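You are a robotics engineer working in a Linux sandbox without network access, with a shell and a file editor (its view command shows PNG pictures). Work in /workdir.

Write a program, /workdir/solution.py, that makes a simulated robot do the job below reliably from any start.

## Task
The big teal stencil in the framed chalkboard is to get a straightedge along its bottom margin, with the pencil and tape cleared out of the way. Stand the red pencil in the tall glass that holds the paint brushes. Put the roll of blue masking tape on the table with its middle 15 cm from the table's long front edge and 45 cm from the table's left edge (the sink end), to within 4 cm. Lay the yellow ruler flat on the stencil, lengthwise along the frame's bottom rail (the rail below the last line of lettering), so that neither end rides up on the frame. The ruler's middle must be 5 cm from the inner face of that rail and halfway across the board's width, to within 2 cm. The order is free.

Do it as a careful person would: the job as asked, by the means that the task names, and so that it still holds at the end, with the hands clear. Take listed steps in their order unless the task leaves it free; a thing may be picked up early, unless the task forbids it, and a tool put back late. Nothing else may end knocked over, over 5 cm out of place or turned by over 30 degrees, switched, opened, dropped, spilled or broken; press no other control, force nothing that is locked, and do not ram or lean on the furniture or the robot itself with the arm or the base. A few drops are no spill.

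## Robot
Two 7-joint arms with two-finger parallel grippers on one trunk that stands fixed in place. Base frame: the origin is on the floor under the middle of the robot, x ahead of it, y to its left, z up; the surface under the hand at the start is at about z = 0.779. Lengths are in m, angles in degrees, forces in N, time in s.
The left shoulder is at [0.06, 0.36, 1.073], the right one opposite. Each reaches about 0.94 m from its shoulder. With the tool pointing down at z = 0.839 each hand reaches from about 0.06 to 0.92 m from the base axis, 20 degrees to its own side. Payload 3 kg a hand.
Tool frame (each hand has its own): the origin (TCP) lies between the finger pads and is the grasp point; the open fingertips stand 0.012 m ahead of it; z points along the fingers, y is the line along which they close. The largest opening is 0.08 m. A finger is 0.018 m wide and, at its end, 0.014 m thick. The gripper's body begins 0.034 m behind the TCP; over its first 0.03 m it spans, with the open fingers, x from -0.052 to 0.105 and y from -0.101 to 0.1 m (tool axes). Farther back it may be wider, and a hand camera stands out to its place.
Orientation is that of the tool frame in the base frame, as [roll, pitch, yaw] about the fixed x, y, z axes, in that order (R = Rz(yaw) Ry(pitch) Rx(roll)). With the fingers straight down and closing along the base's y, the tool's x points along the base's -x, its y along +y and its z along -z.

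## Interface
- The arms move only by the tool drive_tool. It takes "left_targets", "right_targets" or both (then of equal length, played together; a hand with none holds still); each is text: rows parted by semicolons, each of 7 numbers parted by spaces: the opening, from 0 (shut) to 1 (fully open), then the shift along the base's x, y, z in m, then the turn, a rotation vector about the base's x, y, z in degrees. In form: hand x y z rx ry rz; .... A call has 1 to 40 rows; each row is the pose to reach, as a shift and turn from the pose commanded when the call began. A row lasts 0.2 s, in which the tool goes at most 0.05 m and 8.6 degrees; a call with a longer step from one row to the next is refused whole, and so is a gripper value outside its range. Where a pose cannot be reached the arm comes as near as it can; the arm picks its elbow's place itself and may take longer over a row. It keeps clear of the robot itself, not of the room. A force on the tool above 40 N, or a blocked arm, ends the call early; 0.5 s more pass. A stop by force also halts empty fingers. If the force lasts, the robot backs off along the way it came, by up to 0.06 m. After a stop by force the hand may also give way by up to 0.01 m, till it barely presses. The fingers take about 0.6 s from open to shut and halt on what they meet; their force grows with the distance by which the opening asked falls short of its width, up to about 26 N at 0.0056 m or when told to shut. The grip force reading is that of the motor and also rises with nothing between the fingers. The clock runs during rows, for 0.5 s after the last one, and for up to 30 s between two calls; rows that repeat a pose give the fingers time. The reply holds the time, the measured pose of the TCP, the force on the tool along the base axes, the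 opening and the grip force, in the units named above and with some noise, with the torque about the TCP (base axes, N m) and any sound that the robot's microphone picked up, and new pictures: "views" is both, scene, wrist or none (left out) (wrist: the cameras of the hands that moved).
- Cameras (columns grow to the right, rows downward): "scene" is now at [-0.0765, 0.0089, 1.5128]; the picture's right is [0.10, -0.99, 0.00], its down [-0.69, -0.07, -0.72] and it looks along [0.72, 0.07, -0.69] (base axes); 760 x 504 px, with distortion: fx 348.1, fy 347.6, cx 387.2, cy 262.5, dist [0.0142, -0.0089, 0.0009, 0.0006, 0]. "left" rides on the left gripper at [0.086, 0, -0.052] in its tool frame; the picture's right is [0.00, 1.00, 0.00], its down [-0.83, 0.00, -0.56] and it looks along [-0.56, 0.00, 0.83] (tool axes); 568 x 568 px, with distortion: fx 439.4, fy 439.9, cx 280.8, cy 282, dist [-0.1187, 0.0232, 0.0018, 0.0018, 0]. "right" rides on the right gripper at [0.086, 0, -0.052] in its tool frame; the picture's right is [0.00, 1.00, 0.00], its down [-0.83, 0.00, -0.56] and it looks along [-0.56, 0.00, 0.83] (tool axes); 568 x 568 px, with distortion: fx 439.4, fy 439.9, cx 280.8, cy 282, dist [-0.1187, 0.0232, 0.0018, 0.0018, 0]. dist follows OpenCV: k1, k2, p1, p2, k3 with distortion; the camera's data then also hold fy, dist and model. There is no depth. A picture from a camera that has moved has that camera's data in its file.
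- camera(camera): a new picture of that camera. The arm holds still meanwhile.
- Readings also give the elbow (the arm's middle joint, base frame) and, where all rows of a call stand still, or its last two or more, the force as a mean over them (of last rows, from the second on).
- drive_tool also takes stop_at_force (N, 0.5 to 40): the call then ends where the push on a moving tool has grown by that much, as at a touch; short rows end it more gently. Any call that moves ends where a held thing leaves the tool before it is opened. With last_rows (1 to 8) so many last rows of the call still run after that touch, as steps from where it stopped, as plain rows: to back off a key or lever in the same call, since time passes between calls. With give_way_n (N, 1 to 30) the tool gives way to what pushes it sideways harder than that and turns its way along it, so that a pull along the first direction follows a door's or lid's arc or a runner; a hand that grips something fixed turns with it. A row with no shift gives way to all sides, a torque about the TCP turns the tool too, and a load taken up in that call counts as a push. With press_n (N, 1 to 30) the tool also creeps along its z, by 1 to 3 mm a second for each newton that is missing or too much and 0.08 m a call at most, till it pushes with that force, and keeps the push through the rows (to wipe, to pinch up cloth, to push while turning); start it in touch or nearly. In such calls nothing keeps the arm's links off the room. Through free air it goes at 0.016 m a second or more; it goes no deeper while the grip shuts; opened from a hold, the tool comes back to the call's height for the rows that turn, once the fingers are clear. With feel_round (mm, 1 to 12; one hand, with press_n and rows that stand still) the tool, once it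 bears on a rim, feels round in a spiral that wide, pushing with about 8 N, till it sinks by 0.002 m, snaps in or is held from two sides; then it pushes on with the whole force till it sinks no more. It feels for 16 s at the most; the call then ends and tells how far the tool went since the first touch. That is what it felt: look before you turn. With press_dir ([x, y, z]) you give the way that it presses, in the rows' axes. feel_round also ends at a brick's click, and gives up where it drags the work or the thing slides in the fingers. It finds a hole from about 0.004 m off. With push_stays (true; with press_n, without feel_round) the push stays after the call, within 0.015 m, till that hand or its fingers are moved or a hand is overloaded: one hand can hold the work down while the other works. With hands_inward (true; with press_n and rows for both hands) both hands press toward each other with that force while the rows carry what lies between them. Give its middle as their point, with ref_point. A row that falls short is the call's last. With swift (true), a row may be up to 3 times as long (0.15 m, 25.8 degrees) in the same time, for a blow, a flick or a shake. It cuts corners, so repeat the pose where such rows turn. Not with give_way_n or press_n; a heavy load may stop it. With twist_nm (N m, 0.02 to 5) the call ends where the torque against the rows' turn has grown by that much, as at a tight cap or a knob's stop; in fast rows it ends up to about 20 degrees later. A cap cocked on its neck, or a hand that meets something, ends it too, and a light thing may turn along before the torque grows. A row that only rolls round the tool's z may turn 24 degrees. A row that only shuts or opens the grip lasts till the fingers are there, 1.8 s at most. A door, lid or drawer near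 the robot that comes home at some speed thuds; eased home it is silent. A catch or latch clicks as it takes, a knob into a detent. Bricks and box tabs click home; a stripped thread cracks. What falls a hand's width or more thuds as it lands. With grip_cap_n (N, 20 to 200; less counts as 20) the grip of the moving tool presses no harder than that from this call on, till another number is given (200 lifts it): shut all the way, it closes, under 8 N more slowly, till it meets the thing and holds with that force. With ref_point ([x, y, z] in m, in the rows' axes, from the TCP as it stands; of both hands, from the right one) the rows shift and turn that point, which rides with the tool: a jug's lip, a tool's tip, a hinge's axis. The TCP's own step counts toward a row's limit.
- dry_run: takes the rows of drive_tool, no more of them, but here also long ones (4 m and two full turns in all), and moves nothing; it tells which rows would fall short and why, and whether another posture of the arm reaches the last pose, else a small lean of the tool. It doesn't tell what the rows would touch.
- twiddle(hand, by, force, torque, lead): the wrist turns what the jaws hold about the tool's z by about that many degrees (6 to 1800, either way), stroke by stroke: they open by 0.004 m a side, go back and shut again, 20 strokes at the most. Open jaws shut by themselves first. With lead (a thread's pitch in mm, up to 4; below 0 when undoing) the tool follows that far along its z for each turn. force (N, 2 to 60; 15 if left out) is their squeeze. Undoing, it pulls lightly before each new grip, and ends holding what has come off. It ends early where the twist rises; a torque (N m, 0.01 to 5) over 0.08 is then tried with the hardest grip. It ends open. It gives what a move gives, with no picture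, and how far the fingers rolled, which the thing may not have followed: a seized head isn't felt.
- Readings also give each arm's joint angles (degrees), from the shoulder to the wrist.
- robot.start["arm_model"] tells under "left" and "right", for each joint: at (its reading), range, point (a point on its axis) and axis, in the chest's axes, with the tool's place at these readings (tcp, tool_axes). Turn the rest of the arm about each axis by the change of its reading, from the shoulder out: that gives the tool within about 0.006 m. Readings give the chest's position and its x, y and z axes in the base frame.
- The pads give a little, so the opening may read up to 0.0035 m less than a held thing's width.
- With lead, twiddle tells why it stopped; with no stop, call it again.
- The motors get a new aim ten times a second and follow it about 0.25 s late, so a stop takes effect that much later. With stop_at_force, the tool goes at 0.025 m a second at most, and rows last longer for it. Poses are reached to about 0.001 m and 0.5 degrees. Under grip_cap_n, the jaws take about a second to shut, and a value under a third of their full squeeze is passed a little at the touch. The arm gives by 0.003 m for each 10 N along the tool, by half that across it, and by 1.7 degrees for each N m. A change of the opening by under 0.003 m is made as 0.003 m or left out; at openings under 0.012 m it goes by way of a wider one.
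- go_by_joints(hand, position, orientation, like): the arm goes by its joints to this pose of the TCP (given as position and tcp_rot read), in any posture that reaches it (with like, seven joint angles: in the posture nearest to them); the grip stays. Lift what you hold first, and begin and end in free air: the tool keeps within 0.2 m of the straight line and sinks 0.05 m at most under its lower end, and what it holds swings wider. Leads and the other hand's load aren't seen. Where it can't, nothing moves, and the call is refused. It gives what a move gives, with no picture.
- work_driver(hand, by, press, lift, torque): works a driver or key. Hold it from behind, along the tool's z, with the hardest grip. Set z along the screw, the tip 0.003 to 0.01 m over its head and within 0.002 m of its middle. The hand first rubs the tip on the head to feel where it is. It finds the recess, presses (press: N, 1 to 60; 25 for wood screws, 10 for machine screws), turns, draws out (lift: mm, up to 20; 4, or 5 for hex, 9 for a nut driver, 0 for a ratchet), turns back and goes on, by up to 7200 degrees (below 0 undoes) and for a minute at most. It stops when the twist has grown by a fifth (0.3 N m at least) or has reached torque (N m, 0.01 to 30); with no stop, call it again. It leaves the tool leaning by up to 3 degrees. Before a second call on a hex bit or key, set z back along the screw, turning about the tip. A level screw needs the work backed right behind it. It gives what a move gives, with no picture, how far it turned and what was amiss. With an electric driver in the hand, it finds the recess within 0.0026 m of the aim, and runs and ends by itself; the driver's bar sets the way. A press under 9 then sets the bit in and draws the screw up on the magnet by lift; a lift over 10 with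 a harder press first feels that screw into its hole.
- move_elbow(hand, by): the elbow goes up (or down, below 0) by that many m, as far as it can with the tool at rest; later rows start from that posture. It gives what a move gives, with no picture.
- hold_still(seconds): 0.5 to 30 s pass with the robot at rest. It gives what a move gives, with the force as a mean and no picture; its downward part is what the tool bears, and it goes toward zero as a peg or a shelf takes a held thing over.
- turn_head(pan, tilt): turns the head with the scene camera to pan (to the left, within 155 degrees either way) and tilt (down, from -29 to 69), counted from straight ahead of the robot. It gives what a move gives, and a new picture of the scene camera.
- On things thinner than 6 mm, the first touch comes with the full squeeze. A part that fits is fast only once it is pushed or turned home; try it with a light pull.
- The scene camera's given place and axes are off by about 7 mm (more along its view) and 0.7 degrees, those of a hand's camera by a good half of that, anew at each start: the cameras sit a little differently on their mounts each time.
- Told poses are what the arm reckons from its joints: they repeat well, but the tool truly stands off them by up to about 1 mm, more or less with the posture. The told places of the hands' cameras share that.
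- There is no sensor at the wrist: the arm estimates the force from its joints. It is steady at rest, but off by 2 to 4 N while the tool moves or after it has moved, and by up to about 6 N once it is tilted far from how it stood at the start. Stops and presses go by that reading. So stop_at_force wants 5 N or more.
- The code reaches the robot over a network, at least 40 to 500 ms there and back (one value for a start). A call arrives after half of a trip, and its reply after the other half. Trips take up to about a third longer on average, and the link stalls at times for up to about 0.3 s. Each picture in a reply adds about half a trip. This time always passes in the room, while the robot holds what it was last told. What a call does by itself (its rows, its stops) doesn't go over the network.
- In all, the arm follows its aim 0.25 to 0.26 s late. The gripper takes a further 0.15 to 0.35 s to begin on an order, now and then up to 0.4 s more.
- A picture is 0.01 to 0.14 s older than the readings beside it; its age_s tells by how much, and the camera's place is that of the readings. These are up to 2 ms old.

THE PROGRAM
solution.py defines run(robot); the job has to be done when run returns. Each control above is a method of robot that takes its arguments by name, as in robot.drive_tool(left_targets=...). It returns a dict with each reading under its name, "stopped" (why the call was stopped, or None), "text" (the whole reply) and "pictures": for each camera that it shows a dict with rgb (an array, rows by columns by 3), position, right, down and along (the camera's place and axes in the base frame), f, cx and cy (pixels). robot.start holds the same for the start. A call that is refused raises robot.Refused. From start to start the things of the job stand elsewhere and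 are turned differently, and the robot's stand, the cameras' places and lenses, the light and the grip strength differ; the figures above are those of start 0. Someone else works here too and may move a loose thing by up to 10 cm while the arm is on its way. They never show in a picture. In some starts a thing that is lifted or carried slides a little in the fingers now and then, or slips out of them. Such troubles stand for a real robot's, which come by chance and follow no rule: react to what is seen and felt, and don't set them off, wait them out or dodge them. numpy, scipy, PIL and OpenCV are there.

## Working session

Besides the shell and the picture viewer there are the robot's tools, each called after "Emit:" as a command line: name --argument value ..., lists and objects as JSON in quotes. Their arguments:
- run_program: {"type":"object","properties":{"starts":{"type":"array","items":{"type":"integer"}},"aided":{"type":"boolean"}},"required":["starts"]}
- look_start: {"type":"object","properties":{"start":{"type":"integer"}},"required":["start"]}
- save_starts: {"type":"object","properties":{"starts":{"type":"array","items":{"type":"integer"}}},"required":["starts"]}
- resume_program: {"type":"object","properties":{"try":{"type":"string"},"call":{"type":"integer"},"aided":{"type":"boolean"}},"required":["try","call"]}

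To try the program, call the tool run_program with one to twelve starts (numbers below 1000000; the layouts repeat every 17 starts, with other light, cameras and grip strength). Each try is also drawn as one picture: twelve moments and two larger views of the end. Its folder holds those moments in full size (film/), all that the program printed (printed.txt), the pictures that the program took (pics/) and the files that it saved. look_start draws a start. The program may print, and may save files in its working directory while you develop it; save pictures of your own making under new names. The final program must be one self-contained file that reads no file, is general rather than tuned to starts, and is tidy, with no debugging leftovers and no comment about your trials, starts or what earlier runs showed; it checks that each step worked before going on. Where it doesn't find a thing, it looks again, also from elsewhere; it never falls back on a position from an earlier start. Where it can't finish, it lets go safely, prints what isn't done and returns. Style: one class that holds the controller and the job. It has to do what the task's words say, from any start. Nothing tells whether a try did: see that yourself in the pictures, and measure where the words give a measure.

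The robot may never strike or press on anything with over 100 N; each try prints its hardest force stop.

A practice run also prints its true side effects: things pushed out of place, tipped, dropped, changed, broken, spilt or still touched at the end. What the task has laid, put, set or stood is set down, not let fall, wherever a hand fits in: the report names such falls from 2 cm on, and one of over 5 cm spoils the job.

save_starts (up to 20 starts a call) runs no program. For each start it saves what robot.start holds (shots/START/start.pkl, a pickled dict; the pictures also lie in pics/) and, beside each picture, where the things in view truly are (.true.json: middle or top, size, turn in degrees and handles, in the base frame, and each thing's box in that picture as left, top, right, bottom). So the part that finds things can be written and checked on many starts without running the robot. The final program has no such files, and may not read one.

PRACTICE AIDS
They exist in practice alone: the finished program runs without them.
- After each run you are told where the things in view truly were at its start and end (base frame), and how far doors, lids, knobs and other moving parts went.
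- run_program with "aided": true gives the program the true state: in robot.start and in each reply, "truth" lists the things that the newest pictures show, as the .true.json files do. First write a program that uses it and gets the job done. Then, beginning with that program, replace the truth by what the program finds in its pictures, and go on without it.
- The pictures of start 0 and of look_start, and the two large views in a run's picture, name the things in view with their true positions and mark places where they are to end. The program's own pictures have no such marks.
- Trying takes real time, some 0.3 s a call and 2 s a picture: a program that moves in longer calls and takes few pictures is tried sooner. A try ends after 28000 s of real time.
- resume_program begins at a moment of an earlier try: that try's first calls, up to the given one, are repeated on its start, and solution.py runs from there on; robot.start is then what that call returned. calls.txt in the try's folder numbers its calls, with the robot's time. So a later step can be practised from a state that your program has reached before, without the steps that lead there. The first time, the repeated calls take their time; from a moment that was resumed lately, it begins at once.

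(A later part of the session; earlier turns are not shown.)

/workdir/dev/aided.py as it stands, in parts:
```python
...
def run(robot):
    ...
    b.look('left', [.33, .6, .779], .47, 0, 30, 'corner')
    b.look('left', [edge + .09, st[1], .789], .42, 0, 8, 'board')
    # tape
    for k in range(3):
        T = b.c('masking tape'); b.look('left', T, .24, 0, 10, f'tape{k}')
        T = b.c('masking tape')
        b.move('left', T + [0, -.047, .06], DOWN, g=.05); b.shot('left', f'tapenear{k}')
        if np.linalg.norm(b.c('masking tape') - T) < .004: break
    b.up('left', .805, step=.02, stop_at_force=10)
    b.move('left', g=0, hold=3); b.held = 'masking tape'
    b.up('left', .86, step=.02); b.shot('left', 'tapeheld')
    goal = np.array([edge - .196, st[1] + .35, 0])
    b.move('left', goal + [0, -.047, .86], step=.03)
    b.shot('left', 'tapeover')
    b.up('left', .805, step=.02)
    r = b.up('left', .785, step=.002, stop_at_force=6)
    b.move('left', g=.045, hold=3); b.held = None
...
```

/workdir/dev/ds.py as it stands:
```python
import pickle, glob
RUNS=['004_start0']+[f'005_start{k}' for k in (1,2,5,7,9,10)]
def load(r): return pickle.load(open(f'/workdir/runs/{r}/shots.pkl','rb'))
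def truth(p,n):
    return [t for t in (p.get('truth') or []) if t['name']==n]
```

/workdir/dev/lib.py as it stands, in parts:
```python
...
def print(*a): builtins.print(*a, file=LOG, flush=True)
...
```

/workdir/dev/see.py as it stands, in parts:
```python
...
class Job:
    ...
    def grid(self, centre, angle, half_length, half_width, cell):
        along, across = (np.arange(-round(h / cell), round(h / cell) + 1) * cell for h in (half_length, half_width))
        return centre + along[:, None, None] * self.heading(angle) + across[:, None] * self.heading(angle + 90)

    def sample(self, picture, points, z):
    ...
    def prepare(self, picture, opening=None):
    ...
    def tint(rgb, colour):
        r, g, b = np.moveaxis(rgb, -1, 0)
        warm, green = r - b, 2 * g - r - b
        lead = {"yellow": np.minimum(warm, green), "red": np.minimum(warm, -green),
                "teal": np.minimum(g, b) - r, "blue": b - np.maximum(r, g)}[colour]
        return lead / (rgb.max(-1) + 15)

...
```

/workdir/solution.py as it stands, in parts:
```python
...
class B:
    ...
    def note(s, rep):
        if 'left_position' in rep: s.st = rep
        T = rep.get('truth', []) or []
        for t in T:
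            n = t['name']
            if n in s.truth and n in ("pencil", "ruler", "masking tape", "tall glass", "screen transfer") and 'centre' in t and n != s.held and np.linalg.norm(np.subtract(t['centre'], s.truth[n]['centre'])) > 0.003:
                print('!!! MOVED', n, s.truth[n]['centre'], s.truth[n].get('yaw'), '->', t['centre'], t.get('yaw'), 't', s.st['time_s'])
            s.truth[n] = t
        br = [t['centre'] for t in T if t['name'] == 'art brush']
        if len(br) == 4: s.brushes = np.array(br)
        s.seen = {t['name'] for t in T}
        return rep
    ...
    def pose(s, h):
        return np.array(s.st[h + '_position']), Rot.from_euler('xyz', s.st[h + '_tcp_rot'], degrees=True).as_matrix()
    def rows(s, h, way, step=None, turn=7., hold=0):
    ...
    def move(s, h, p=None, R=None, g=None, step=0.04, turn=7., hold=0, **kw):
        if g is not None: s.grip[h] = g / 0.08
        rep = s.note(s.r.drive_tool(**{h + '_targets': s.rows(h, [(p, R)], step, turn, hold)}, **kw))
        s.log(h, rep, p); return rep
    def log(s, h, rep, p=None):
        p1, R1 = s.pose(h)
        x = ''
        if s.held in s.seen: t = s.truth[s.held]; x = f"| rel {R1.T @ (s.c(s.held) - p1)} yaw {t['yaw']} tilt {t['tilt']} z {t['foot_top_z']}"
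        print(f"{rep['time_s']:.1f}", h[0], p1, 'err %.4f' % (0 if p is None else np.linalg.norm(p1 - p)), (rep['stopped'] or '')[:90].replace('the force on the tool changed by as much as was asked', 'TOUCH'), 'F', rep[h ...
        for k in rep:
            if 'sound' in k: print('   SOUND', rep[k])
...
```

```bash
cd /workdir/dev && python -c "
from ds import *; from see import *; from mont import *
np.set_printoptions(precision=0,suppress=True,linewidth=250,floatmode='fixed')
J=Job(); ims=[]; im2=[]
for r in RUNS:
    s=load(r); k='rulernear1' if 'rulernear1' in s else 'rulernear0'
    p=J.prepare(s[k],.06); t=truth(s[k],'ruler')[0]
    rgb,sh=J.sample(p,J.grid(np.array(t['centre'][:2]),t['yaw'],.2,.05,.0005),.782); ims.append(np.uint8(rgb*(.6+.4*sh[...,None])))
    p=J.prepare(s['pencil0'],.08); t=truth(s['board'],'pencil')[0]
    rgb,sh=J.sample(p,J.grid(np.array(t['centre'][:2]),t['yaw'],.1,.0125,.00025),.7925); im2.append(np.uint8(rgb))
    if r in RUNS[:3]:
        rgb,sh=J.sample(p,J.grid(np.array(t['centre'][:2]),t['yaw'],.096,.003,.002),.7925); v=J.tint(rgb,'red').max(1)*100; print(v[:24],v[-24:])
cv2.imwrite('a.png',np.hstack(ims+im2[:5])[:,:,::-1])
"
```

```text
[-50. -49. -47. -45. -44.  -1.  32.  34.  34.  34.  32.  -0.  -3.  -3.  -2.  -2.  -0.   5.  57.  58.  58.  59.  57.  57.] [ 58.  59.  58.  57.  57.  57.  57.  57.  56.  56.  55.  55.  55.  54.  42.   9.   3.   3.   2.   1.  -8. -38. -43. -44.]
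[-44. -44. -44. -38.  -7.  34.  35.  35.  35.  34.   4.   1.   2.   1.   2.   1.   5.  58.  60.  59.  60.  58.  58.  56.] [ 60.  60.  58.  57.  57.  58.  58.  58.  57.  56.  55.  55.  43.  13.   6.   6.   6.   5.  -7. -37. -34. -29. -25. -21.]
[-45. -45. -44. -42. -28.  30.  34.  34.  35.  35.  10.   0.   0.  -0.  -1.  -2.  -1.  52.  58.  58.  58.  58.  57.  56.] [ 59.  57.  56.  56.  55.  55.  55.  55.  54.  54.  54.  52.  33.   8.   5.   5.   3.   1. -18. -41. -39. -34. -27. -22.]
```

View /workdir/dev/a.png

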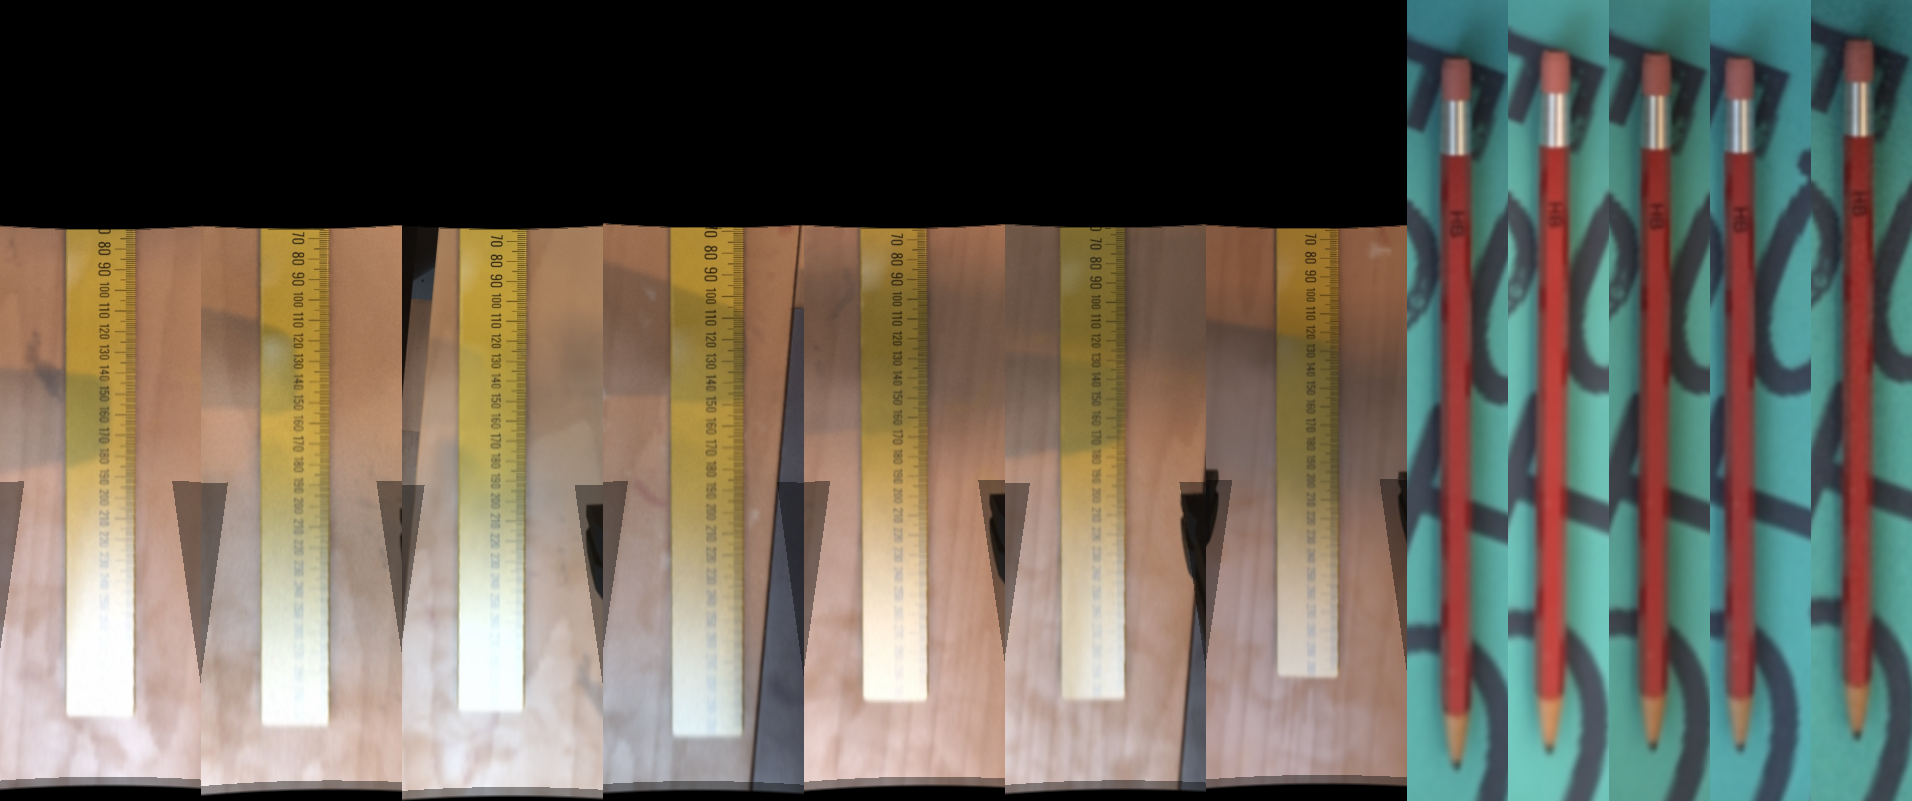

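```bash
cd /workdir && cat > dev/job.py <<'E'
"""Clear the pencil and the tape off the stencil and lay the ruler along the frame's bottom rail.

Lengths are in m and angles in degrees, in the robot's base frame.
A pose is [x, y, z, yaw, pitch] of a TCP: at pitch 0 the fingers point down, at pitch 90 they are level, and
yaw is the heading of the side of the hand that faces away from its camera.
A place is [x, y, angle] of a thing. A grip is [along, across, yaw] of a TCP relative to a place.
A step that goes wrong raises RuntimeError; the hands are then cleared and the step is begun afresh.
"""
import itertools

import cv2
import numpy as np
from scipy import ndimage
from scipy.optimize import least_squares
from scipy.spatial.transform import Rotation


class Job:
    # What the task asks
    TAPE_FROM_FRONT, TAPE_FROM_LEFT, TAPE_WITHIN = 0.15, 0.45, 0.025
    RULER_FROM_RAIL, RULER_WITHIN, RULER_SKEW = 0.05, 0.014, 4
    FINGER_ROOM = 0.004

    # Heights and sizes of the things
    TABLE_Z = 0.779
    STENCIL_Z = TABLE_Z + 0.010
    RAIL_Z, RAIL_WIDTH, FRAME_DEPTH = TABLE_Z + 0.049, 0.015, 0.62
    FLOOR_Z, RIM_Z, BRUSH_RADIUS = TABLE_Z + 0.014, TABLE_Z + 0.150, 0.05
    RULER_LENGTH, RULER_WIDTH = 0.312, 0.034
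    PENCIL_LENGTH, PENCIL_WIDTH = 0.172, 0.0075
    ERASER_END, FERRULE_END, PAINT_END = 0.010, 0.024, 0.159
    TAPE_RADIUS, TAPE_WALL_RADIUS = 0.056, 0.047
    FACE_HEIGHT = {"tape": 0.025, "pencil": 0.004, "ruler": 0.003}
    TAPE_BANDS = ((0.030, 0.040, -0.6), (0.043, 0.055, 1.0), (0.066, 0.072, -0.4))
    RIM_BANDS = ((0.025, 0.028, -0.5), (0.030, 0.032, 1.0), (0.034, 0.037, -0.5))

    # The hands and how they are used
    SIDE = {"left": 1, "right": -1}
    CAMERA = np.array([0.086, 0.0, -0.052])
    FINGERTIP, FINGER_DEPTH, WIDEST = 0.012, 0.0255, 0.08
    OPENING = {"tape": 0.05, "pencil": 0.022, "ruler": 0.045}
    HELD_WIDTH = {"tape": (0.012, 0.028), "pencil": (0.004, 0.009), "ruler": (0.028, 0.038)}
    FERRULE_GRIP = np.array([0.017 - PENCIL_LENGTH / 2, 0.0, 0.0])
    CARRY_Z, CLEAR_Z, OVER_BRUSHES_Z = TABLE_Z + 0.09, TABLE_Z + 0.32, TABLE_Z + 0.41
    TOUCH_FORCE = 6

    def __init__(self, robot):
        self.robot = robot
        self.state = robot.start
        self.setbacks = (RuntimeError, robot.Refused)
        self.pose = {hand: self.read_pose(hand, 0) for hand in self.SIDE}
        self.opening = {hand: self.WIDEST for hand in self.SIDE}
        self.mount = {}
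        self.place = {}
        self.frame = self.half_width = self.corner = None
        self.held = self.taken_from = None

    # ---------------------------------------------------------------- geometry

    @staticmethod
    def heading(angle):
        return np.stack([np.cos(np.radians(angle)), np.sin(np.radians(angle))], -1)

    @staticmethod
    def wrap(angle, period=360):
        return (angle + period / 2) % period - period / 2

    @staticmethod
    def bearing(vector):
        return np.degrees(np.arctan2(vector[1], vector[0]))

    @staticmethod
    def apart(a, b):
        return np.linalg.norm(a[:2] - b[:2])

    @staticmethod
    def attitude(yaw, pitch):
        return Rotation.from_euler("ZY", [yaw, pitch + 180], degrees=True)

    @staticmethod
    def at_height(pose, z):
        return np.r_[pose[:2], z, pose[3:]]

    @staticmethod
    def box_gap(point, low, high):
        return np.linalg.norm(np.maximum(0, np.maximum(np.subtract(low, point), np.subtract(point, high))), axis=-1)

    def offset(self, place, along, across, turn=0):
        """The place that lies so far along and across from another one."""
        return np.r_[place[:2] + along * self.heading(place[2]) + across * self.heading(place[2] + 90), place[2] + turn]

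    def relative(self, place, points):
        """How far points lie along and across from a place."""
        return (points - place[:2]) @ self.heading(place[2] + np.array([0, 90])).T

    def grid(self, place, half_length, half_width, cell):
        along, across = (np.arange(-round(h / cell), round(h / cell) + 1) * cell for h in (half_length, half_width))
        return place[:2] + along[:, None, None] * self.heading(place[2]) + across[:, None] * self.heading(place[2] + 90)

    def surface(self, spot):
        """The height of what a thing lies on at this spot."""
        inward, across = self.relative(self.frame, spot[:2])
        return self.STENCIL_Z if 0 < inward < self.FRAME_DEPTH and abs(across) < self.half_width else self.TABLE_Z

    def face(self, thing, spot):
        """The height of the face by which a thing is recognised from above."""
        return self.RIM_Z if thing == "glass" else self.surface(spot) + self.FACE_HEIGHT[thing]

    # ---------------------------------------------------------------- moving

    def read_pose(self, hand, yaw_near):
        axes = Rotation.from_euler("xyz", self.state[hand + "_tcp_rot"], degrees=True).as_matrix()
        yaw = yaw_near + self.wrap(self.bearing(axes[:, 1]) - 90 - yaw_near)
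        pitch = self.bearing([-axes[2, 2], -axes[:2, 2] @ self.heading(yaw)])
        return np.r_[self.state[hand + "_position"], yaw, pitch]

    def pose_at(self, hand, place, z, pitch=0):
        """A pose at a place, with the yaw wound so that the wrist stays within its range."""
        side = self.SIDE[hand]
        middle = self.bearing(place[:2] - [0.06, 0.36 * side]) - 45 * side
        return np.r_[place[:2], z, middle + self.wrap(place[2] - middle), pitch]

    @staticmethod
    def path(start, way, step, turn):
        poses = []
        for target in way:
            change = target - start
            count = int(np.ceil(max(np.linalg.norm(change[:3]) / step, np.hypot(*change[3:]) / turn, 1)))
            poses += [start + change * k / count for k in range(1, count + 1)]
            start = target
        return poses

    def rows(self, hand, poses):
        back = Rotation.from_euler("xyz", self.state[hand + "_tcp_rot"], degrees=True).inv()
        rows, turn = [], np.zeros(3)
        for pose in poses:
            short = (self.attitude(*pose[3:]) * back).as_rotvec(degrees=True)
            long = short * (1 - 360 / max(np.linalg.norm(short), 1e-6))
            turn = short if np.linalg.norm(short - turn) <= np.linalg.norm(long - turn) else long
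            row = [self.opening[hand] / self.WIDEST, *(pose[:3] - self.pose[hand][:3]), *turn]
            rows.append(" ".join(f"{value:.5f}" for value in row))
        return {hand + "_targets": ";".join(rows)}

    def can_reach(self, hand, *way):
        poses = self.path(self.pose[hand], way, 0.3, 40)
        return len(poses) <= 40 and "fall short" not in self.robot.dry_run(**self.rows(hand, poses))["text"]

    def move(self, hand, *way, step=0.04, feel=False):
        """Move through the poses. With feel, end at a touch and tell whether there was one."""
        poses = self.path(self.pose[hand], way, step, 7)
        guard = {"stop_at_force": self.TOUCH_FORCE} if feel else {}
        for first in range(0, len(poses), 40):
            part = poses[first:first + 40]
            self.state = self.robot.drive_tool(**self.rows(hand, part), **guard)
            self.pose[hand] = self.read_pose(hand, np.mean([self.pose[hand][3], part[-1][3]]))
            self.check_hold()
            if self.state["stopped"]:
                if feel:
                    return True
                raise RuntimeError(f"the {hand} hand was stopped: {self.state['stopped']}")
            if np.linalg.norm(self.pose[hand][:3] - part[-1][:3]) > 0.01:
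                raise RuntimeError(f"the {hand} hand fell short of its aim")
        return False

    def move_up(self, hand, z, **how):
        return self.move(hand, self.at_height(self.pose[hand], z), **how)

    def lower(self, hand, pose, lowest):
        """Feel down to a pose, then slowly on to the lowest height. Gives the height of a touch, or None."""
        for z, step in ((pose[2], 0.005), (lowest, 0.002)):
            touches = []
            while self.pose[hand][2] > z + 0.001 and self.move(hand, self.at_height(pose, z), step=step, feel=True):
                touches.append(self.pose[hand][2])
                if z == lowest or len(touches) > 1 and touches[-2] - touches[-1] < 0.003:
                    return touches[-1]
        return None

    def ease_off(self, hand, by):
        """Come just clear of what the hand has touched, so that moving fingers do not scrape it."""
        touch = self.pose[hand][2]
        for _ in range(3):
            self.move_up(hand, touch + by)
            if self.pose[hand][2] >= touch + by / 2:
                return
            by *= 1.3

    def set_fingers(self, hand, opening):
        self.opening[hand] = opening
        row = f"{opening / self.WIDEST:.5f} 0 0 0 0 0 0"
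        self.state = self.robot.drive_tool(**{hand + "_targets": f"{row};{row}"})
        self.pose[hand] = self.read_pose(hand, self.pose[hand][3])

    def check_hold(self):
        if self.held:
            hand, thing = self.held
            low, high = self.HELD_WIDTH[thing]
            if not low < self.state[hand + "_grip_width"] < high:
                self.held = None
                self.place[thing] = np.r_[self.pose[hand][:2], 0]
                raise RuntimeError(f"the {thing} is not in the fingers")

    def rise(self, hand):
        """Go straight up till the hand clears everything on the table."""
        if self.pose[hand][2] < self.CLEAR_Z - 0.005:
            self.move_up(hand, self.CLEAR_Z)
        if not self.held:
            self.opening[hand] = self.WIDEST

    def park(self, hand):
        rest = np.array([0.40, 0.58 * self.SIDE[hand], self.OVER_BRUSHES_Z, 0, 0])
        if self.apart(self.pose[hand], rest) > 0.02:
            self.rise(hand)
            self.move(hand, rest)

    def use(self, hand):
        """Make room for one hand."""
        self.park("right" if hand == "left" else "left")
        self.rise(hand)

    def hands_for(self, thing, spot):
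        """The hands, the handier one first."""
        left_from = 0.25 if thing in ("pencil", "glass") else -0.25
        return ("left", "right") if spot[1] > left_from else ("right", "left")

    # ---------------------------------------------------------------- pictures

    def shoot(self, camera):
        """A new picture, corrected for the camera's mount, with a mask that leaves out the fingers."""
        picture = dict(self.robot.camera(camera=camera)["pictures"][camera])
        v, u = np.indices(picture["rgb"].shape[:2])
        clear = np.pad(np.ones_like(u[3:-3, 3:-3], np.uint8), 3)
        if camera in self.SIDE:
            gap = self.state[camera + "_grip_width"] / 0.21 - 0.06
            clear[(v > picture["cy"] + 0.26 * picture["fy"]) & (np.abs(u - picture["cx"]) > gap * picture["f"])] = 0
        picture.update(clear=clear, smooth=cv2.GaussianBlur(np.float32(picture["rgb"]), (0, 0), 0.7),
                       axes=np.array([picture["right"], picture["down"], picture["along"]]))
        return self.remount(picture, self.mount.get(camera, np.zeros(6)))

    @staticmethod
    def remount(picture, mount):
        return dict(picture, axes=Rotation.from_rotvec(mount[:3]).as_matrix() @ picture["axes"],
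                    position=picture["position"] + mount[3:] @ picture["axes"])

    def view_pose(self, hand, place, z, height, pitch):
        """The pose from which the hand's camera has a point in the middle of its free view."""
        camera = self.attitude(place[2], pitch).apply(self.CAMERA)
        back = (height + camera[2] - z) * np.tan(np.radians(25 - pitch))
        return self.pose_at(hand, self.offset(place, -back, 0) - [*camera[:2], 0], height, pitch)

    def look(self, hand, spot, z, yaw=0, height=CLEAR_Z):
        """A picture of a spot from as steeply above as the arm can reach; None if it cannot."""
        self.use(hand)
        for pitch in (25, 12, 0, -15):
            pose = self.view_pose(hand, np.r_[spot[:2], yaw], z, height, pitch)
            if self.can_reach(hand, pose):
                self.move(hand, pose)
                return self.shoot(hand)
        return None

    def overviews(self):
        """Pictures of the table from the head, with the arms out of the way."""
        for hand in self.SIDE:
            self.park(hand)
        for pan in (0, -35, 35):
            self.robot.turn_head(pan=pan, tilt=45)
            yield self.shoot("scene")

    @staticmethod
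    def sample(picture, points, z):
        """The picture's colours at points of a level plane, and which of the points it shows."""
        offset = np.dstack([points, np.full(points.shape[:2], z)]) - picture["position"]
        x, y, depth = np.moveaxis(offset @ picture["axes"].T, 2, 0)
        x, y = x / np.maximum(depth, 1e-3), y / np.maximum(depth, 1e-3)
        k1, k2, p1, p2, k3 = picture["dist"]
        r2 = np.minimum(x * x + y * y, 3)
        radial = 1 + r2 * (k1 + r2 * (k2 + r2 * k3))
        u = np.float32(picture["cx"] + picture["f"] * (x * radial + 2 * p1 * x * y + p2 * (r2 + 2 * x * x)))
        v = np.float32(picture["cy"] + picture["fy"] * (y * radial + 2 * p2 * x * y + p1 * (r2 + 2 * y * y)))
        shown = (cv2.remap(picture["clear"], u, v, cv2.INTER_NEAREST) > 0) & (depth > 0) & (r2 < 3)
        return cv2.remap(picture["smooth"], u, v, cv2.INTER_LINEAR), shown

    @staticmethod
    def tint(rgb, colour):
        """How strongly colours lean to the named one, whatever their brightness."""
        r, g, b = np.moveaxis(rgb, -1, 0)
        warm, green = r - b, 2 * g - r - b
        lead = {"yellow": np.minimum(warm, green), "red": np.minimum(warm, -green),
                "teal": np.minimum(g, b) - r, "blue": b - np.maximum(r, g)}[colour]
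        return np.maximum(lead, 0) / (np.maximum(np.maximum(r, g), b) + 15)

    @staticmethod
    def peak(score):
        return np.unravel_index(score.argmax(), score.shape)

    @staticmethod
    def largest_patch(mask):
        labels, _ = ndimage.label(cv2.morphologyEx(np.uint8(mask), cv2.MORPH_CLOSE, np.ones((3, 3))))
        return mask & (labels == 1 + np.bincount(labels.ravel(), minlength=2)[1:].argmax())

    # ---------------------------------------------------------------- recognising

    def see_stencil(self, picture):
        """The stencil's middle, headed away from the rail that it lies against; None if it is not in view."""
        cell = 0.004
        points = self.grid(np.array([0.6, 0, 0]), 0.6, 0.8, cell)
        rgb, shown = self.sample(picture, points, self.STENCIL_Z)
        teal = self.largest_patch(shown & (self.tint(rgb, "teal") > 0.17))
        if teal.sum() * cell ** 2 < 0.03:
            return None
        middle, size, angle = cv2.minAreaRect(np.float32(points[teal]))
        ways = [np.r_[middle, self.wrap(angle + 90 * (size[0] > size[1]) + turn)] for turn in (0, 180)]
        beyond = [self.grid(self.offset(way, min(size) / 2 + 0.06, 0), 0.01, 0.15, cell) for way in ways]
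        return ways[np.argmin([np.median(self.sample(picture, strip, self.STENCIL_Z)[0]) for strip in beyond])]

    def see_frame(self, picture, stencil):
        """The middle of the bottom rail's inner face, headed into the frame, and half the board's width."""
        points = self.grid(stencil, 0.22, 0.32, 0.001)
        rgb, shown = self.sample(picture, points, self.STENCIL_Z)
        teal = self.largest_patch(shown & (self.tint(rgb, "teal") > 0.17))
        columns = np.flatnonzero(teal.sum(0) > 30)
        rows = teal.argmax(0)[columns]
        edge = points[rows, columns][shown[rows - 8, columns]]
        if len(edge) < 250:
            return None
        camera = picture["position"]
        if self.relative(stencil, camera[:2])[0] < np.median(self.relative(stencil, edge)[:, 0]):
            edge += (camera[:2] - edge) * (self.RAIL_Z - self.STENCIL_Z) / (camera[2] - self.STENCIL_Z)
        line = cv2.fitLine(np.float32(edge), cv2.DIST_L1, 0, 1e-4, 1e-4).ravel()
        rail = np.r_[line[2:], stencil[2] + self.wrap(self.bearing(line) + 90 - stencil[2], 180)]

        light = rgb.max(2)
        board = self.largest_patch(teal | shown & (light < 0.35 * np.median(light[teal])))
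        rows = np.flatnonzero(teal.sum(1) > 100)
        sides = []
        for ends, outward in ((board.argmax(1), -1), (board.shape[1] - 1 - board[:, ::-1].argmax(1), 1)):
            seen = rows[shown[rows, np.clip(ends[rows] + 5 * outward, 0, board.shape[1] - 1)]]
            if len(seen) < 40:
                return None
            sides.append(np.median(self.relative(rail, points[seen, ends[seen]])[:, 1]))
        return self.offset(rail, 0, np.mean(sides)), (sides[1] - sides[0]) / 2

    def see_corner(self, picture, spot):
        """The table's front left corner, headed along its left edge; None if it is not in view."""
        found = []
        for angle in np.arange(-15.0, 15.5):
            points = self.grid(np.r_[spot, angle], 0.3, 0.3, 0.003)
            rgb, shown = self.sample(picture, points, self.TABLE_Z)
            light = cv2.medianBlur(np.log(rgb.sum(2) + 15), 5)
            shown = np.pad(shown[3:-3, 3:-3], 3)
            wood = shown & (rgb[..., 2] < 0.82 * rgb[..., 0]) & (rgb[..., 1] < rgb[..., 0])
            score = 1
            for axis, inward, box, anchor in ((0, 1, (70, 1), (69, 0)), (1, -1, (1, 60), (0, 0))):
                step = np.roll(light, -inward, axis) - np.roll(light, inward, axis)
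                step *= np.roll(wood, -2 * inward, axis) & np.roll(shown, 2 * inward, axis)
                edge = np.clip(step / 0.15, 0, 1) + 0.3 * np.clip(step, 0, 0.6)
                score = score * cv2.blur(edge, box, anchor=anchor, borderType=cv2.BORDER_CONSTANT)
            found.append((score.max(), np.r_[points[self.peak(score)], angle]))
        score, corner = max(found, key=lambda pair: pair[0])
        return corner if score > 0.25 else None

    def see_ring(self, picture, thing, spot, reach):
        """The best match for the blue ring of the tape or the thin dark rim of the glass."""
        cell, bands = 0.001, self.TAPE_BANDS if thing == "tape" else self.RIM_BANDS
        outer = bands[-1][1]
        points = self.grid(np.r_[spot[:2], 0], reach + outer, reach + outer, cell)
        rgb, shown = self.sample(picture, points, self.face(thing, spot))
        if thing == "tape":
            match = self.tint(rgb, "blue") / 0.25
        else:
            light = rgb.sum(2)
            around = cv2.morphologyEx(light, cv2.MORPH_CLOSE, cv2.getStructuringElement(cv2.MORPH_ELLIPSE, (7, 7)))
            match = (around - light) / (around + 60) / 0.2
        radius = np.linalg.norm(self.grid(np.zeros(3), outer, outer, cell), axis=2)
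        rings = [((radius >= low) & (radius <= high), weight) for low, high, weight in bands]
        kernel = sum(ring * weight / ring.sum() for ring, weight in rings)
        score = cv2.filter2D(np.clip(match, 0, 1) * shown, -1, kernel, borderType=cv2.BORDER_CONSTANT)
        return score.max(), np.r_[points[self.peak(score)], 0]

    def see_bar(self, picture, thing, spot, reach, angles):
        """The best match for the yellow of the ruler or the red of the pencil. Parts out of view count as neutral."""
        ruler = thing == "ruler"
        length = self.RULER_LENGTH if ruler else self.PAINT_END - self.FERRULE_END
        width = self.RULER_WIDTH if ruler else self.PENCIL_WIDTH
        close = reach < 0.06
        cell = width / (20 if close and ruler else 8 if close else 4)
        span, breadth, flank = round(length / cell) | 1, round(width / cell), 2

        def ridge(values):
            sides = cv2.blur(values, (flank, 1), anchor=(0, 0))
            core = cv2.blur(values, (breadth | 1, 1))
            return core - np.maximum(np.roll(sides, breadth // 2 + flank + 1, 1), np.roll(sides, -breadth // 2 - 2, 1))

        found = []
        for angle in angles:
            points = self.grid(np.r_[spot[:2], angle], reach + length / 2, reach + 2 * width, cell)
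            rgb, shown = self.sample(picture, points, self.face(thing, spot))
            strength = ridge(self.tint(rgb, "yellow" if ruler else "red"))
            match = strength / (0.14 if ruler else 0.2)
            if ruler and close:
                match = np.maximum(match, 0) + np.maximum(ridge(np.log(rgb[..., 1] + 15)), 0) / 0.12
            shown = cv2.erode(np.uint8(shown), np.ones((1, breadth + 3))) > 0
            vote = np.float32((np.clip(match, 0, 1) + np.clip(strength, 0, 1) - 0.4) * shown)
            score = cv2.blur(vote, (1, span), borderType=cv2.BORDER_CONSTANT)
            score -= 0.05 * np.linalg.norm(points - spot[:2], axis=2)
            found.append((score.max(), np.r_[points[self.peak(score)], angle]))
        return max(found, key=lambda pair: pair[0])

    def see_pencil_ends(self, picture, paint):
        """The pencil's middle, headed from the eraser to the tip, from the order of colours along it."""
        found = []
        for turn in (0, 180):
            place = self.offset(paint, 0, 0, turn)
            rgb, shown = self.sample(picture, self.grid(place, 0.12, 0.002, 0.001), self.face("pencil", paint))
            red, shown = self.tint(rgb, "red").mean(1), shown.all(1)
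            for shift in np.arange(-0.025, 0.015, 0.001):
                run = np.linspace(-0.12, 0.12, len(red)) - shift + self.PENCIL_LENGTH / 2
                bounds = [run < end for end in (0, self.ERASER_END, self.FERRULE_END, self.PAINT_END)]
                expected = np.select(bounds, [0, 0.6, 0, 1], 0) * np.percentile(red, 70)
                found.append((np.sum((red - expected) ** 2 * shown), self.offset(place, shift, 0)))
        return min(found, key=lambda pair: pair[0])[1]

    def see(self, picture, thing, spot, reach):
        """How surely a thing shows near a spot (1 is sure enough), and its place."""
        if thing in ("tape", "glass"):
            score, place = self.see_ring(picture, thing, spot, reach)
            return score / (0.3 if thing == "tape" else 0.42), place
        if reach > 0.06:
            spot = self.see_bar(picture, thing, spot, reach, np.arange(-180, 0, 4))[1]
        score, place = self.see_bar(picture, thing, spot, min(reach, 0.03), spot[2] + np.arange(-4, 4.5, 0.5))
        return score / 0.45, self.see_pencil_ends(picture, place) if thing == "pencil" else place

    def see_free_side(self, picture, glass):
        """The side of the glass that is farthest from the brushes, in a picture from above."""
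        angles = np.arange(0, 360, 3)
        points = glass[:2] + np.arange(0.017, 0.0285, 0.001)[:, None, None] * self.heading(angles)
        colour = np.log(self.sample(picture, points, self.RIM_Z)[0] + 15)
        odd = np.linalg.norm(colour - ndimage.median_filter(colour, (1, 21, 1), mode="wrap"), axis=2)
        return angles[ndimage.gaussian_filter1d(np.minimum(odd, 0.4).mean(0) ** 2, 15, mode="wrap").argmin()]

    def see_eraser(self, picture, glass):
        """Whether the pencil's pink eraser stands over the glass, in a picture from above."""
        points = self.grid(glass, 0.048, 0.048, 0.001)
        rgb = self.sample(picture, points, self.RIM_Z)[0]
        radius = np.linalg.norm(points - glass[:2], axis=2)
        r, g, b = np.moveaxis(rgb / np.percentile(rgb[radius > 0.034], 60, axis=0), -1, 0)
        pink = cv2.erode((np.minimum(r, b) - g) * (g > 0.5), cv2.getStructuringElement(cv2.MORPH_ELLIPSE, (5, 5)))
        return pink[radius < 0.043].max() > 0.075

    # ---------------------------------------------------------------- finding

    def calibrate(self, hand, stencil):
        """Find how a hand's camera sits on its mount: from every side, the lettering must fall on the same spots."""
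        self.mount.pop(hand, None)
        views = [self.look(hand, stencil, self.STENCIL_Z, yaw) for yaw in (20, -30, -80)]
        features = []
        for picture in filter(None, views):
            marks, looks = cv2.SIFT_create().detectAndCompute(picture["rgb"][..., 1].copy(), picture["clear"])
            lens = np.array([[picture["f"], 0, picture["cx"]], [0, picture["fy"], picture["cy"]], [0, 0, 1]])
            rays = cv2.undistortPoints(cv2.KeyPoint_convert(marks), lens, np.array(picture["dist"], float))[:, 0]
            features.append((picture, np.c_[rays, np.ones(len(rays))], looks))

        def land(picture, rays, mount):
            picture = self.remount(picture, mount)
            origin, rays = picture["position"], rays @ picture["axes"]
            return origin[:2] + rays[:, :2] * (self.STENCIL_Z - origin[2]) / rays[:, 2:]

        pairs = []
        for (one, rays_one, looks_one), (two, rays_two, looks_two) in itertools.combinations(features, 2):
            matches = cv2.BFMatcher(crossCheck=True).match(looks_one, looks_two)
            rays_one, rays_two = rays_one[[m.queryIdx for m in matches]], rays_two[[m.trainIdx for m in matches]]
            a, b = land(one, rays_one, np.zeros(6)), land(two, rays_two, np.zeros(6))
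            good = (np.linalg.norm(a - b, axis=1) < 0.03) & (np.abs(self.relative(stencil, a)) < [0.12, 0.2]).all(1)
            pairs.append((one, rays_one[good], two, rays_two[good]))
        if sum(len(pair[1]) for pair in pairs) < 40:
            raise RuntimeError(f"the {hand} camera shows too little of the lettering")

        def misfit(mount):
            gaps = [(land(one, a, mount) - land(two, b, mount)).ravel() / 0.001 for one, a, two, b in pairs]
            return np.concatenate(gaps + [mount / 0.005])

        mount = np.zeros(6)
        for loss in ("soft_l1", "cauchy"):
            mount = least_squares(misfit, mount, loss=loss, f_scale=0.6, x_scale=0.005).x
        self.mount[hand] = mount

    def find_frame(self):
        stencil = next((seen for seen in map(self.see_stencil, self.overviews()) if seen is not None), None)
        if stencil is None:
            raise RuntimeError("the stencil was not found")
        for hand in ("right", "left"):
            self.calibrate(hand, stencil)
        for along, across in ((-0.08, 0), (-0.12, 0.03), (-0.04, -0.03)):
            picture = self.look("left", self.offset(stencil, along, across), self.STENCIL_Z, 0, self.CLEAR_Z + 0.07)
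            seen = picture and self.see_frame(picture, stencil)
            if seen:
                self.frame, self.half_width = seen
                self.place.update(tape=stencil, pencil=stencil)
                return
        raise RuntimeError("the frame's rails were not found")

    def find_corner(self):
        for spot in np.array([(x, y) for x in (0.35, 0.25, 0.5) for y in (0.62, 0.45, 0.78)]):
            picture = self.look("left", spot, self.TABLE_Z, 0, self.CLEAR_Z + 0.07)
            self.corner = picture and self.see_corner(picture, spot)
            if self.corner is not None:
                return
        raise RuntimeError("the table's front left corner was not found")

    def leads(self, thing):
        """Spots to look for a thing at: where it was last, what the head makes out, then all over the table."""
        last = self.place.get(thing)
        if last is not None:
            yield last
        spots = [self.offset(self.corner, x, -y) for x in (0.08, 0.28, 0.48, 0.68) for y in np.arange(0.15, 1.5, 0.22)]
        picture = next(self.overviews())
        guesses = sorted((self.see(picture, thing, spot, 0.11) for spot in spots), key=lambda pair: -pair[0])
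        yield from (place for sure, place in guesses[:5] if sure > 0.6)
        yield from sorted(spots, key=lambda spot: self.apart(spot, guesses[0][1] if last is None else last))

    def locate(self, thing):
        """Find a thing with a hand's camera right above it. Gives its place and that picture."""
        for spot in self.leads(thing):
            for _ in range(5):
                picture = self.look(self.hands_for(thing, spot)[0], spot, self.face(thing, spot))
                sure, place = self.see(picture, thing, spot, 0.25) if picture else (0, None)
                if sure < 1 or thing == "pencil" and self.apart(place, self.place["glass"]) < 0.03:
                    break
                if self.apart(place, spot) < 0.015:
                    self.place[thing] = place
                    return place, picture
                spot = place
        raise LookupError(f"the {thing} was not found")

    # ---------------------------------------------------------------- taking and setting down

    def grips(self, thing):
        """The ways to take a thing, the best first."""
        if thing == "tape":
            return [np.r_[side * self.TAPE_WALL_RADIUS * self.heading(yaw + 90), yaw]
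                    for yaw in sorted(range(-150, 181, 30), key=abs) for side in (-1, 1)]
        shifts = (0, -0.03, 0.03, -0.06, 0.06) + ((-0.09, 0.09) if thing == "ruler" else ())
        return [np.array([shift, 0, yaw]) for shift in shifts for yaw in (0, 180)]

    def glass_gap(self, thing, place, grip):
        """The room between the glass and a hand that points down, with the thing it holds."""
        glass = self.place["glass"][:2]
        hand = self.box_gap(self.relative(self.offset(place, *grip), glass), (-0.115, -0.105), (0.07, 0.105))
        half = np.array({"tape": (self.TAPE_RADIUS, self.TAPE_RADIUS), "pencil": (self.PENCIL_LENGTH / 2, 0),
                         "ruler": (self.RULER_LENGTH / 2, self.RULER_WIDTH / 2)}[thing])
        return hand - self.BRUSH_RADIUS, self.box_gap(self.relative(place, glass), -half, half) - self.BRUSH_RADIUS

    def has_room(self, thing, place, grip):
        """Whether the open fingers fit between the rails and the tape there, and the hand beside the glass."""
        fingers = self.grid(self.offset(place, *grip), 0.01, self.OPENING[thing] / 2 + self.FINGER_DEPTH, 0.001)
        inward, across = np.moveaxis(self.relative(self.frame, fingers), -1, 0)
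        inside = np.minimum(np.minimum(inward, self.FRAME_DEPTH - inward), self.half_width - np.abs(across))
        if np.any((inside < 0.001) & (inside > -self.RAIL_WIDTH - 0.001)):
            return False
        if thing != "tape" and np.linalg.norm(fingers - self.place["tape"][:2], axis=2).min() < self.TAPE_RADIUS:
            return False
        return self.glass_gap(thing, place, grip)[0] > 0.005

    def choose_grip(self, thing, grips, *places):
        """The first hand and grip that have room at all the places and reach them; None if there are none."""
        roomy = [grip for grip in grips if all(self.has_room(thing, place, grip) for place in places)]
        for hand, grip in itertools.product(self.hands_for(thing, places[0]), roomy):
            self.use(hand)
            way = [self.pose_at(hand, self.offset(place, *grip), self.TABLE_Z + self.FINGERTIP) for place in places]
            if self.can_reach(hand, self.at_height(way[0], self.CLEAR_Z), *way):
                return hand, grip
        return None

    def take(self, hand, thing, place, grip):
        """Take a thing, once a close look shows it at rest where it was, and lift it over the rails."""
        floor = self.surface(place) + self.FINGERTIP
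        self.opening[hand] = self.OPENING[thing]
        self.move(hand, self.pose_at(hand, self.offset(place, *grip), self.CLEAR_Z))
        for _ in range(3):
            self.move(hand, self.pose_at(hand, self.offset(place, *grip), floor + 0.05))
            sure, seen = self.see(self.shoot(hand), thing, place, 0.03)
            moved, place = self.apart(seen, place), seen
            if sure < 1 or moved > 0.015 or not self.has_room(thing, place, grip):
                break
            if moved < 0.004:
                return self.close_on(hand, thing, self.pose_at(hand, self.offset(place, *grip), floor))
        raise RuntimeError(f"the {thing} has moved")

    def close_on(self, hand, thing, pose):
        floor = pose[2]
        touch = self.lower(hand, self.at_height(pose, floor + 0.008), floor + (0.005 if thing == "tape" else -0.006))
        if touch is not None:
            if touch > floor + 0.012:
                raise RuntimeError(f"something is in the way of the fingers at the {thing}")
            self.ease_off(hand, 0.0008)
        self.set_fingers(hand, 0)
        self.held, self.taken_from = (hand, thing), self.pose[hand]
        try:
            self.check_hold()
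        except RuntimeError:
            self.ease_off(hand, 0.002)
            self.set_fingers(hand, self.OPENING[thing])
            raise
        self.move_up(hand, self.CARRY_Z, step=0.025)

    def carry(self, hand, thing, place, goal, grip):
        """Carry a thing low over the table, round the glass if need be, or else over it."""
        least = min(0.02, *self.glass_gap(thing, place, grip), *self.glass_gap(thing, goal, grip)) - 0.002
        for shift in (0, 0.08, -0.08, 0.16, -0.16, 0.24, -0.24):
            corners = [place, place + [0, shift, 0], goal + [0, shift, 0], goal] if shift else [place, goal]
            between = np.concatenate([np.linspace(a, b, 30) for a, b in zip(corners, corners[1:])])
            way = [self.pose_at(hand, self.offset(corner, *grip), self.CARRY_Z) for corner in corners[1:]]
            if all(min(self.glass_gap(thing, at, grip)) > least for at in between) and self.can_reach(hand, *way):
                return self.move(hand, *way, step=0.03)
        self.rise(hand)
        self.move(hand, self.at_height(way[-1], self.CLEAR_Z), way[-1], step=0.03)

    def set_down(self):
        """Lower the held thing till it rests, let it go and rise."""
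        hand, thing = self.held
        pose = self.pose[hand]
        floor = self.surface(pose) + self.FINGERTIP
        self.lower(hand, self.at_height(pose, floor + 0.012), floor - 0.006)
        self.ease_off(hand, 0.002)
        self.held = None
        self.set_fingers(hand, self.OPENING[thing])
        self.move_up(hand, self.CARRY_Z, step=0.025)

    def transfer(self, thing, place, goal):
        choice = self.choose_grip(thing, self.grips(thing), place, goal)
        if not choice:
            raise RuntimeError(f"there is no way to take hold of the {thing}")
        hand, grip = choice
        self.take(hand, thing, place, grip)
        self.carry(hand, thing, place, goal, grip)
        self.place[thing] = goal
        self.set_down()

    def clear_hands(self):
        """Put what is still held back where it was taken, and lift both hands clear."""
        for _ in range(3):
            try:
                if self.held:
                    hand, thing = self.held
                    self.rise(hand)
                    self.move(hand, *(self.at_height(self.taken_from, z) for z in (self.CLEAR_Z, self.CARRY_Z)))
                    self.place[thing] = np.r_[self.taken_from[:2], 0]
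                    self.set_down()
                for hand in self.SIDE:
                    self.rise(hand)
                return
            except self.setbacks:
                continue

    # ---------------------------------------------------------------- the pencil and the glass

    def glass_way(self, hand, glass, free, yaw):
        """The poses to look into the glass from, to hang the pencil over its free side, and to stand it on its floor."""
        spot = self.offset(np.r_[glass[:2] + 0.013 * self.heading(free), yaw], 0.009, 0)
        view = self.view_pose(hand, np.r_[glass[:2], yaw], self.RIM_Z, self.CLEAR_Z + 0.04, 30)
        over = np.r_[spot[:2], self.OVER_BRUSHES_Z, view[3], 90]
        return view, over, self.at_height(over, self.FLOOR_Z + self.PENCIL_LENGTH / 2 - self.FERRULE_GRIP[0])

    def choose_side(self, hand, glass, free):
        """The side from which a level hand reaches the glass, as near to the free side as can be."""
        for turn in sorted(range(-80, 81, 8), key=abs):
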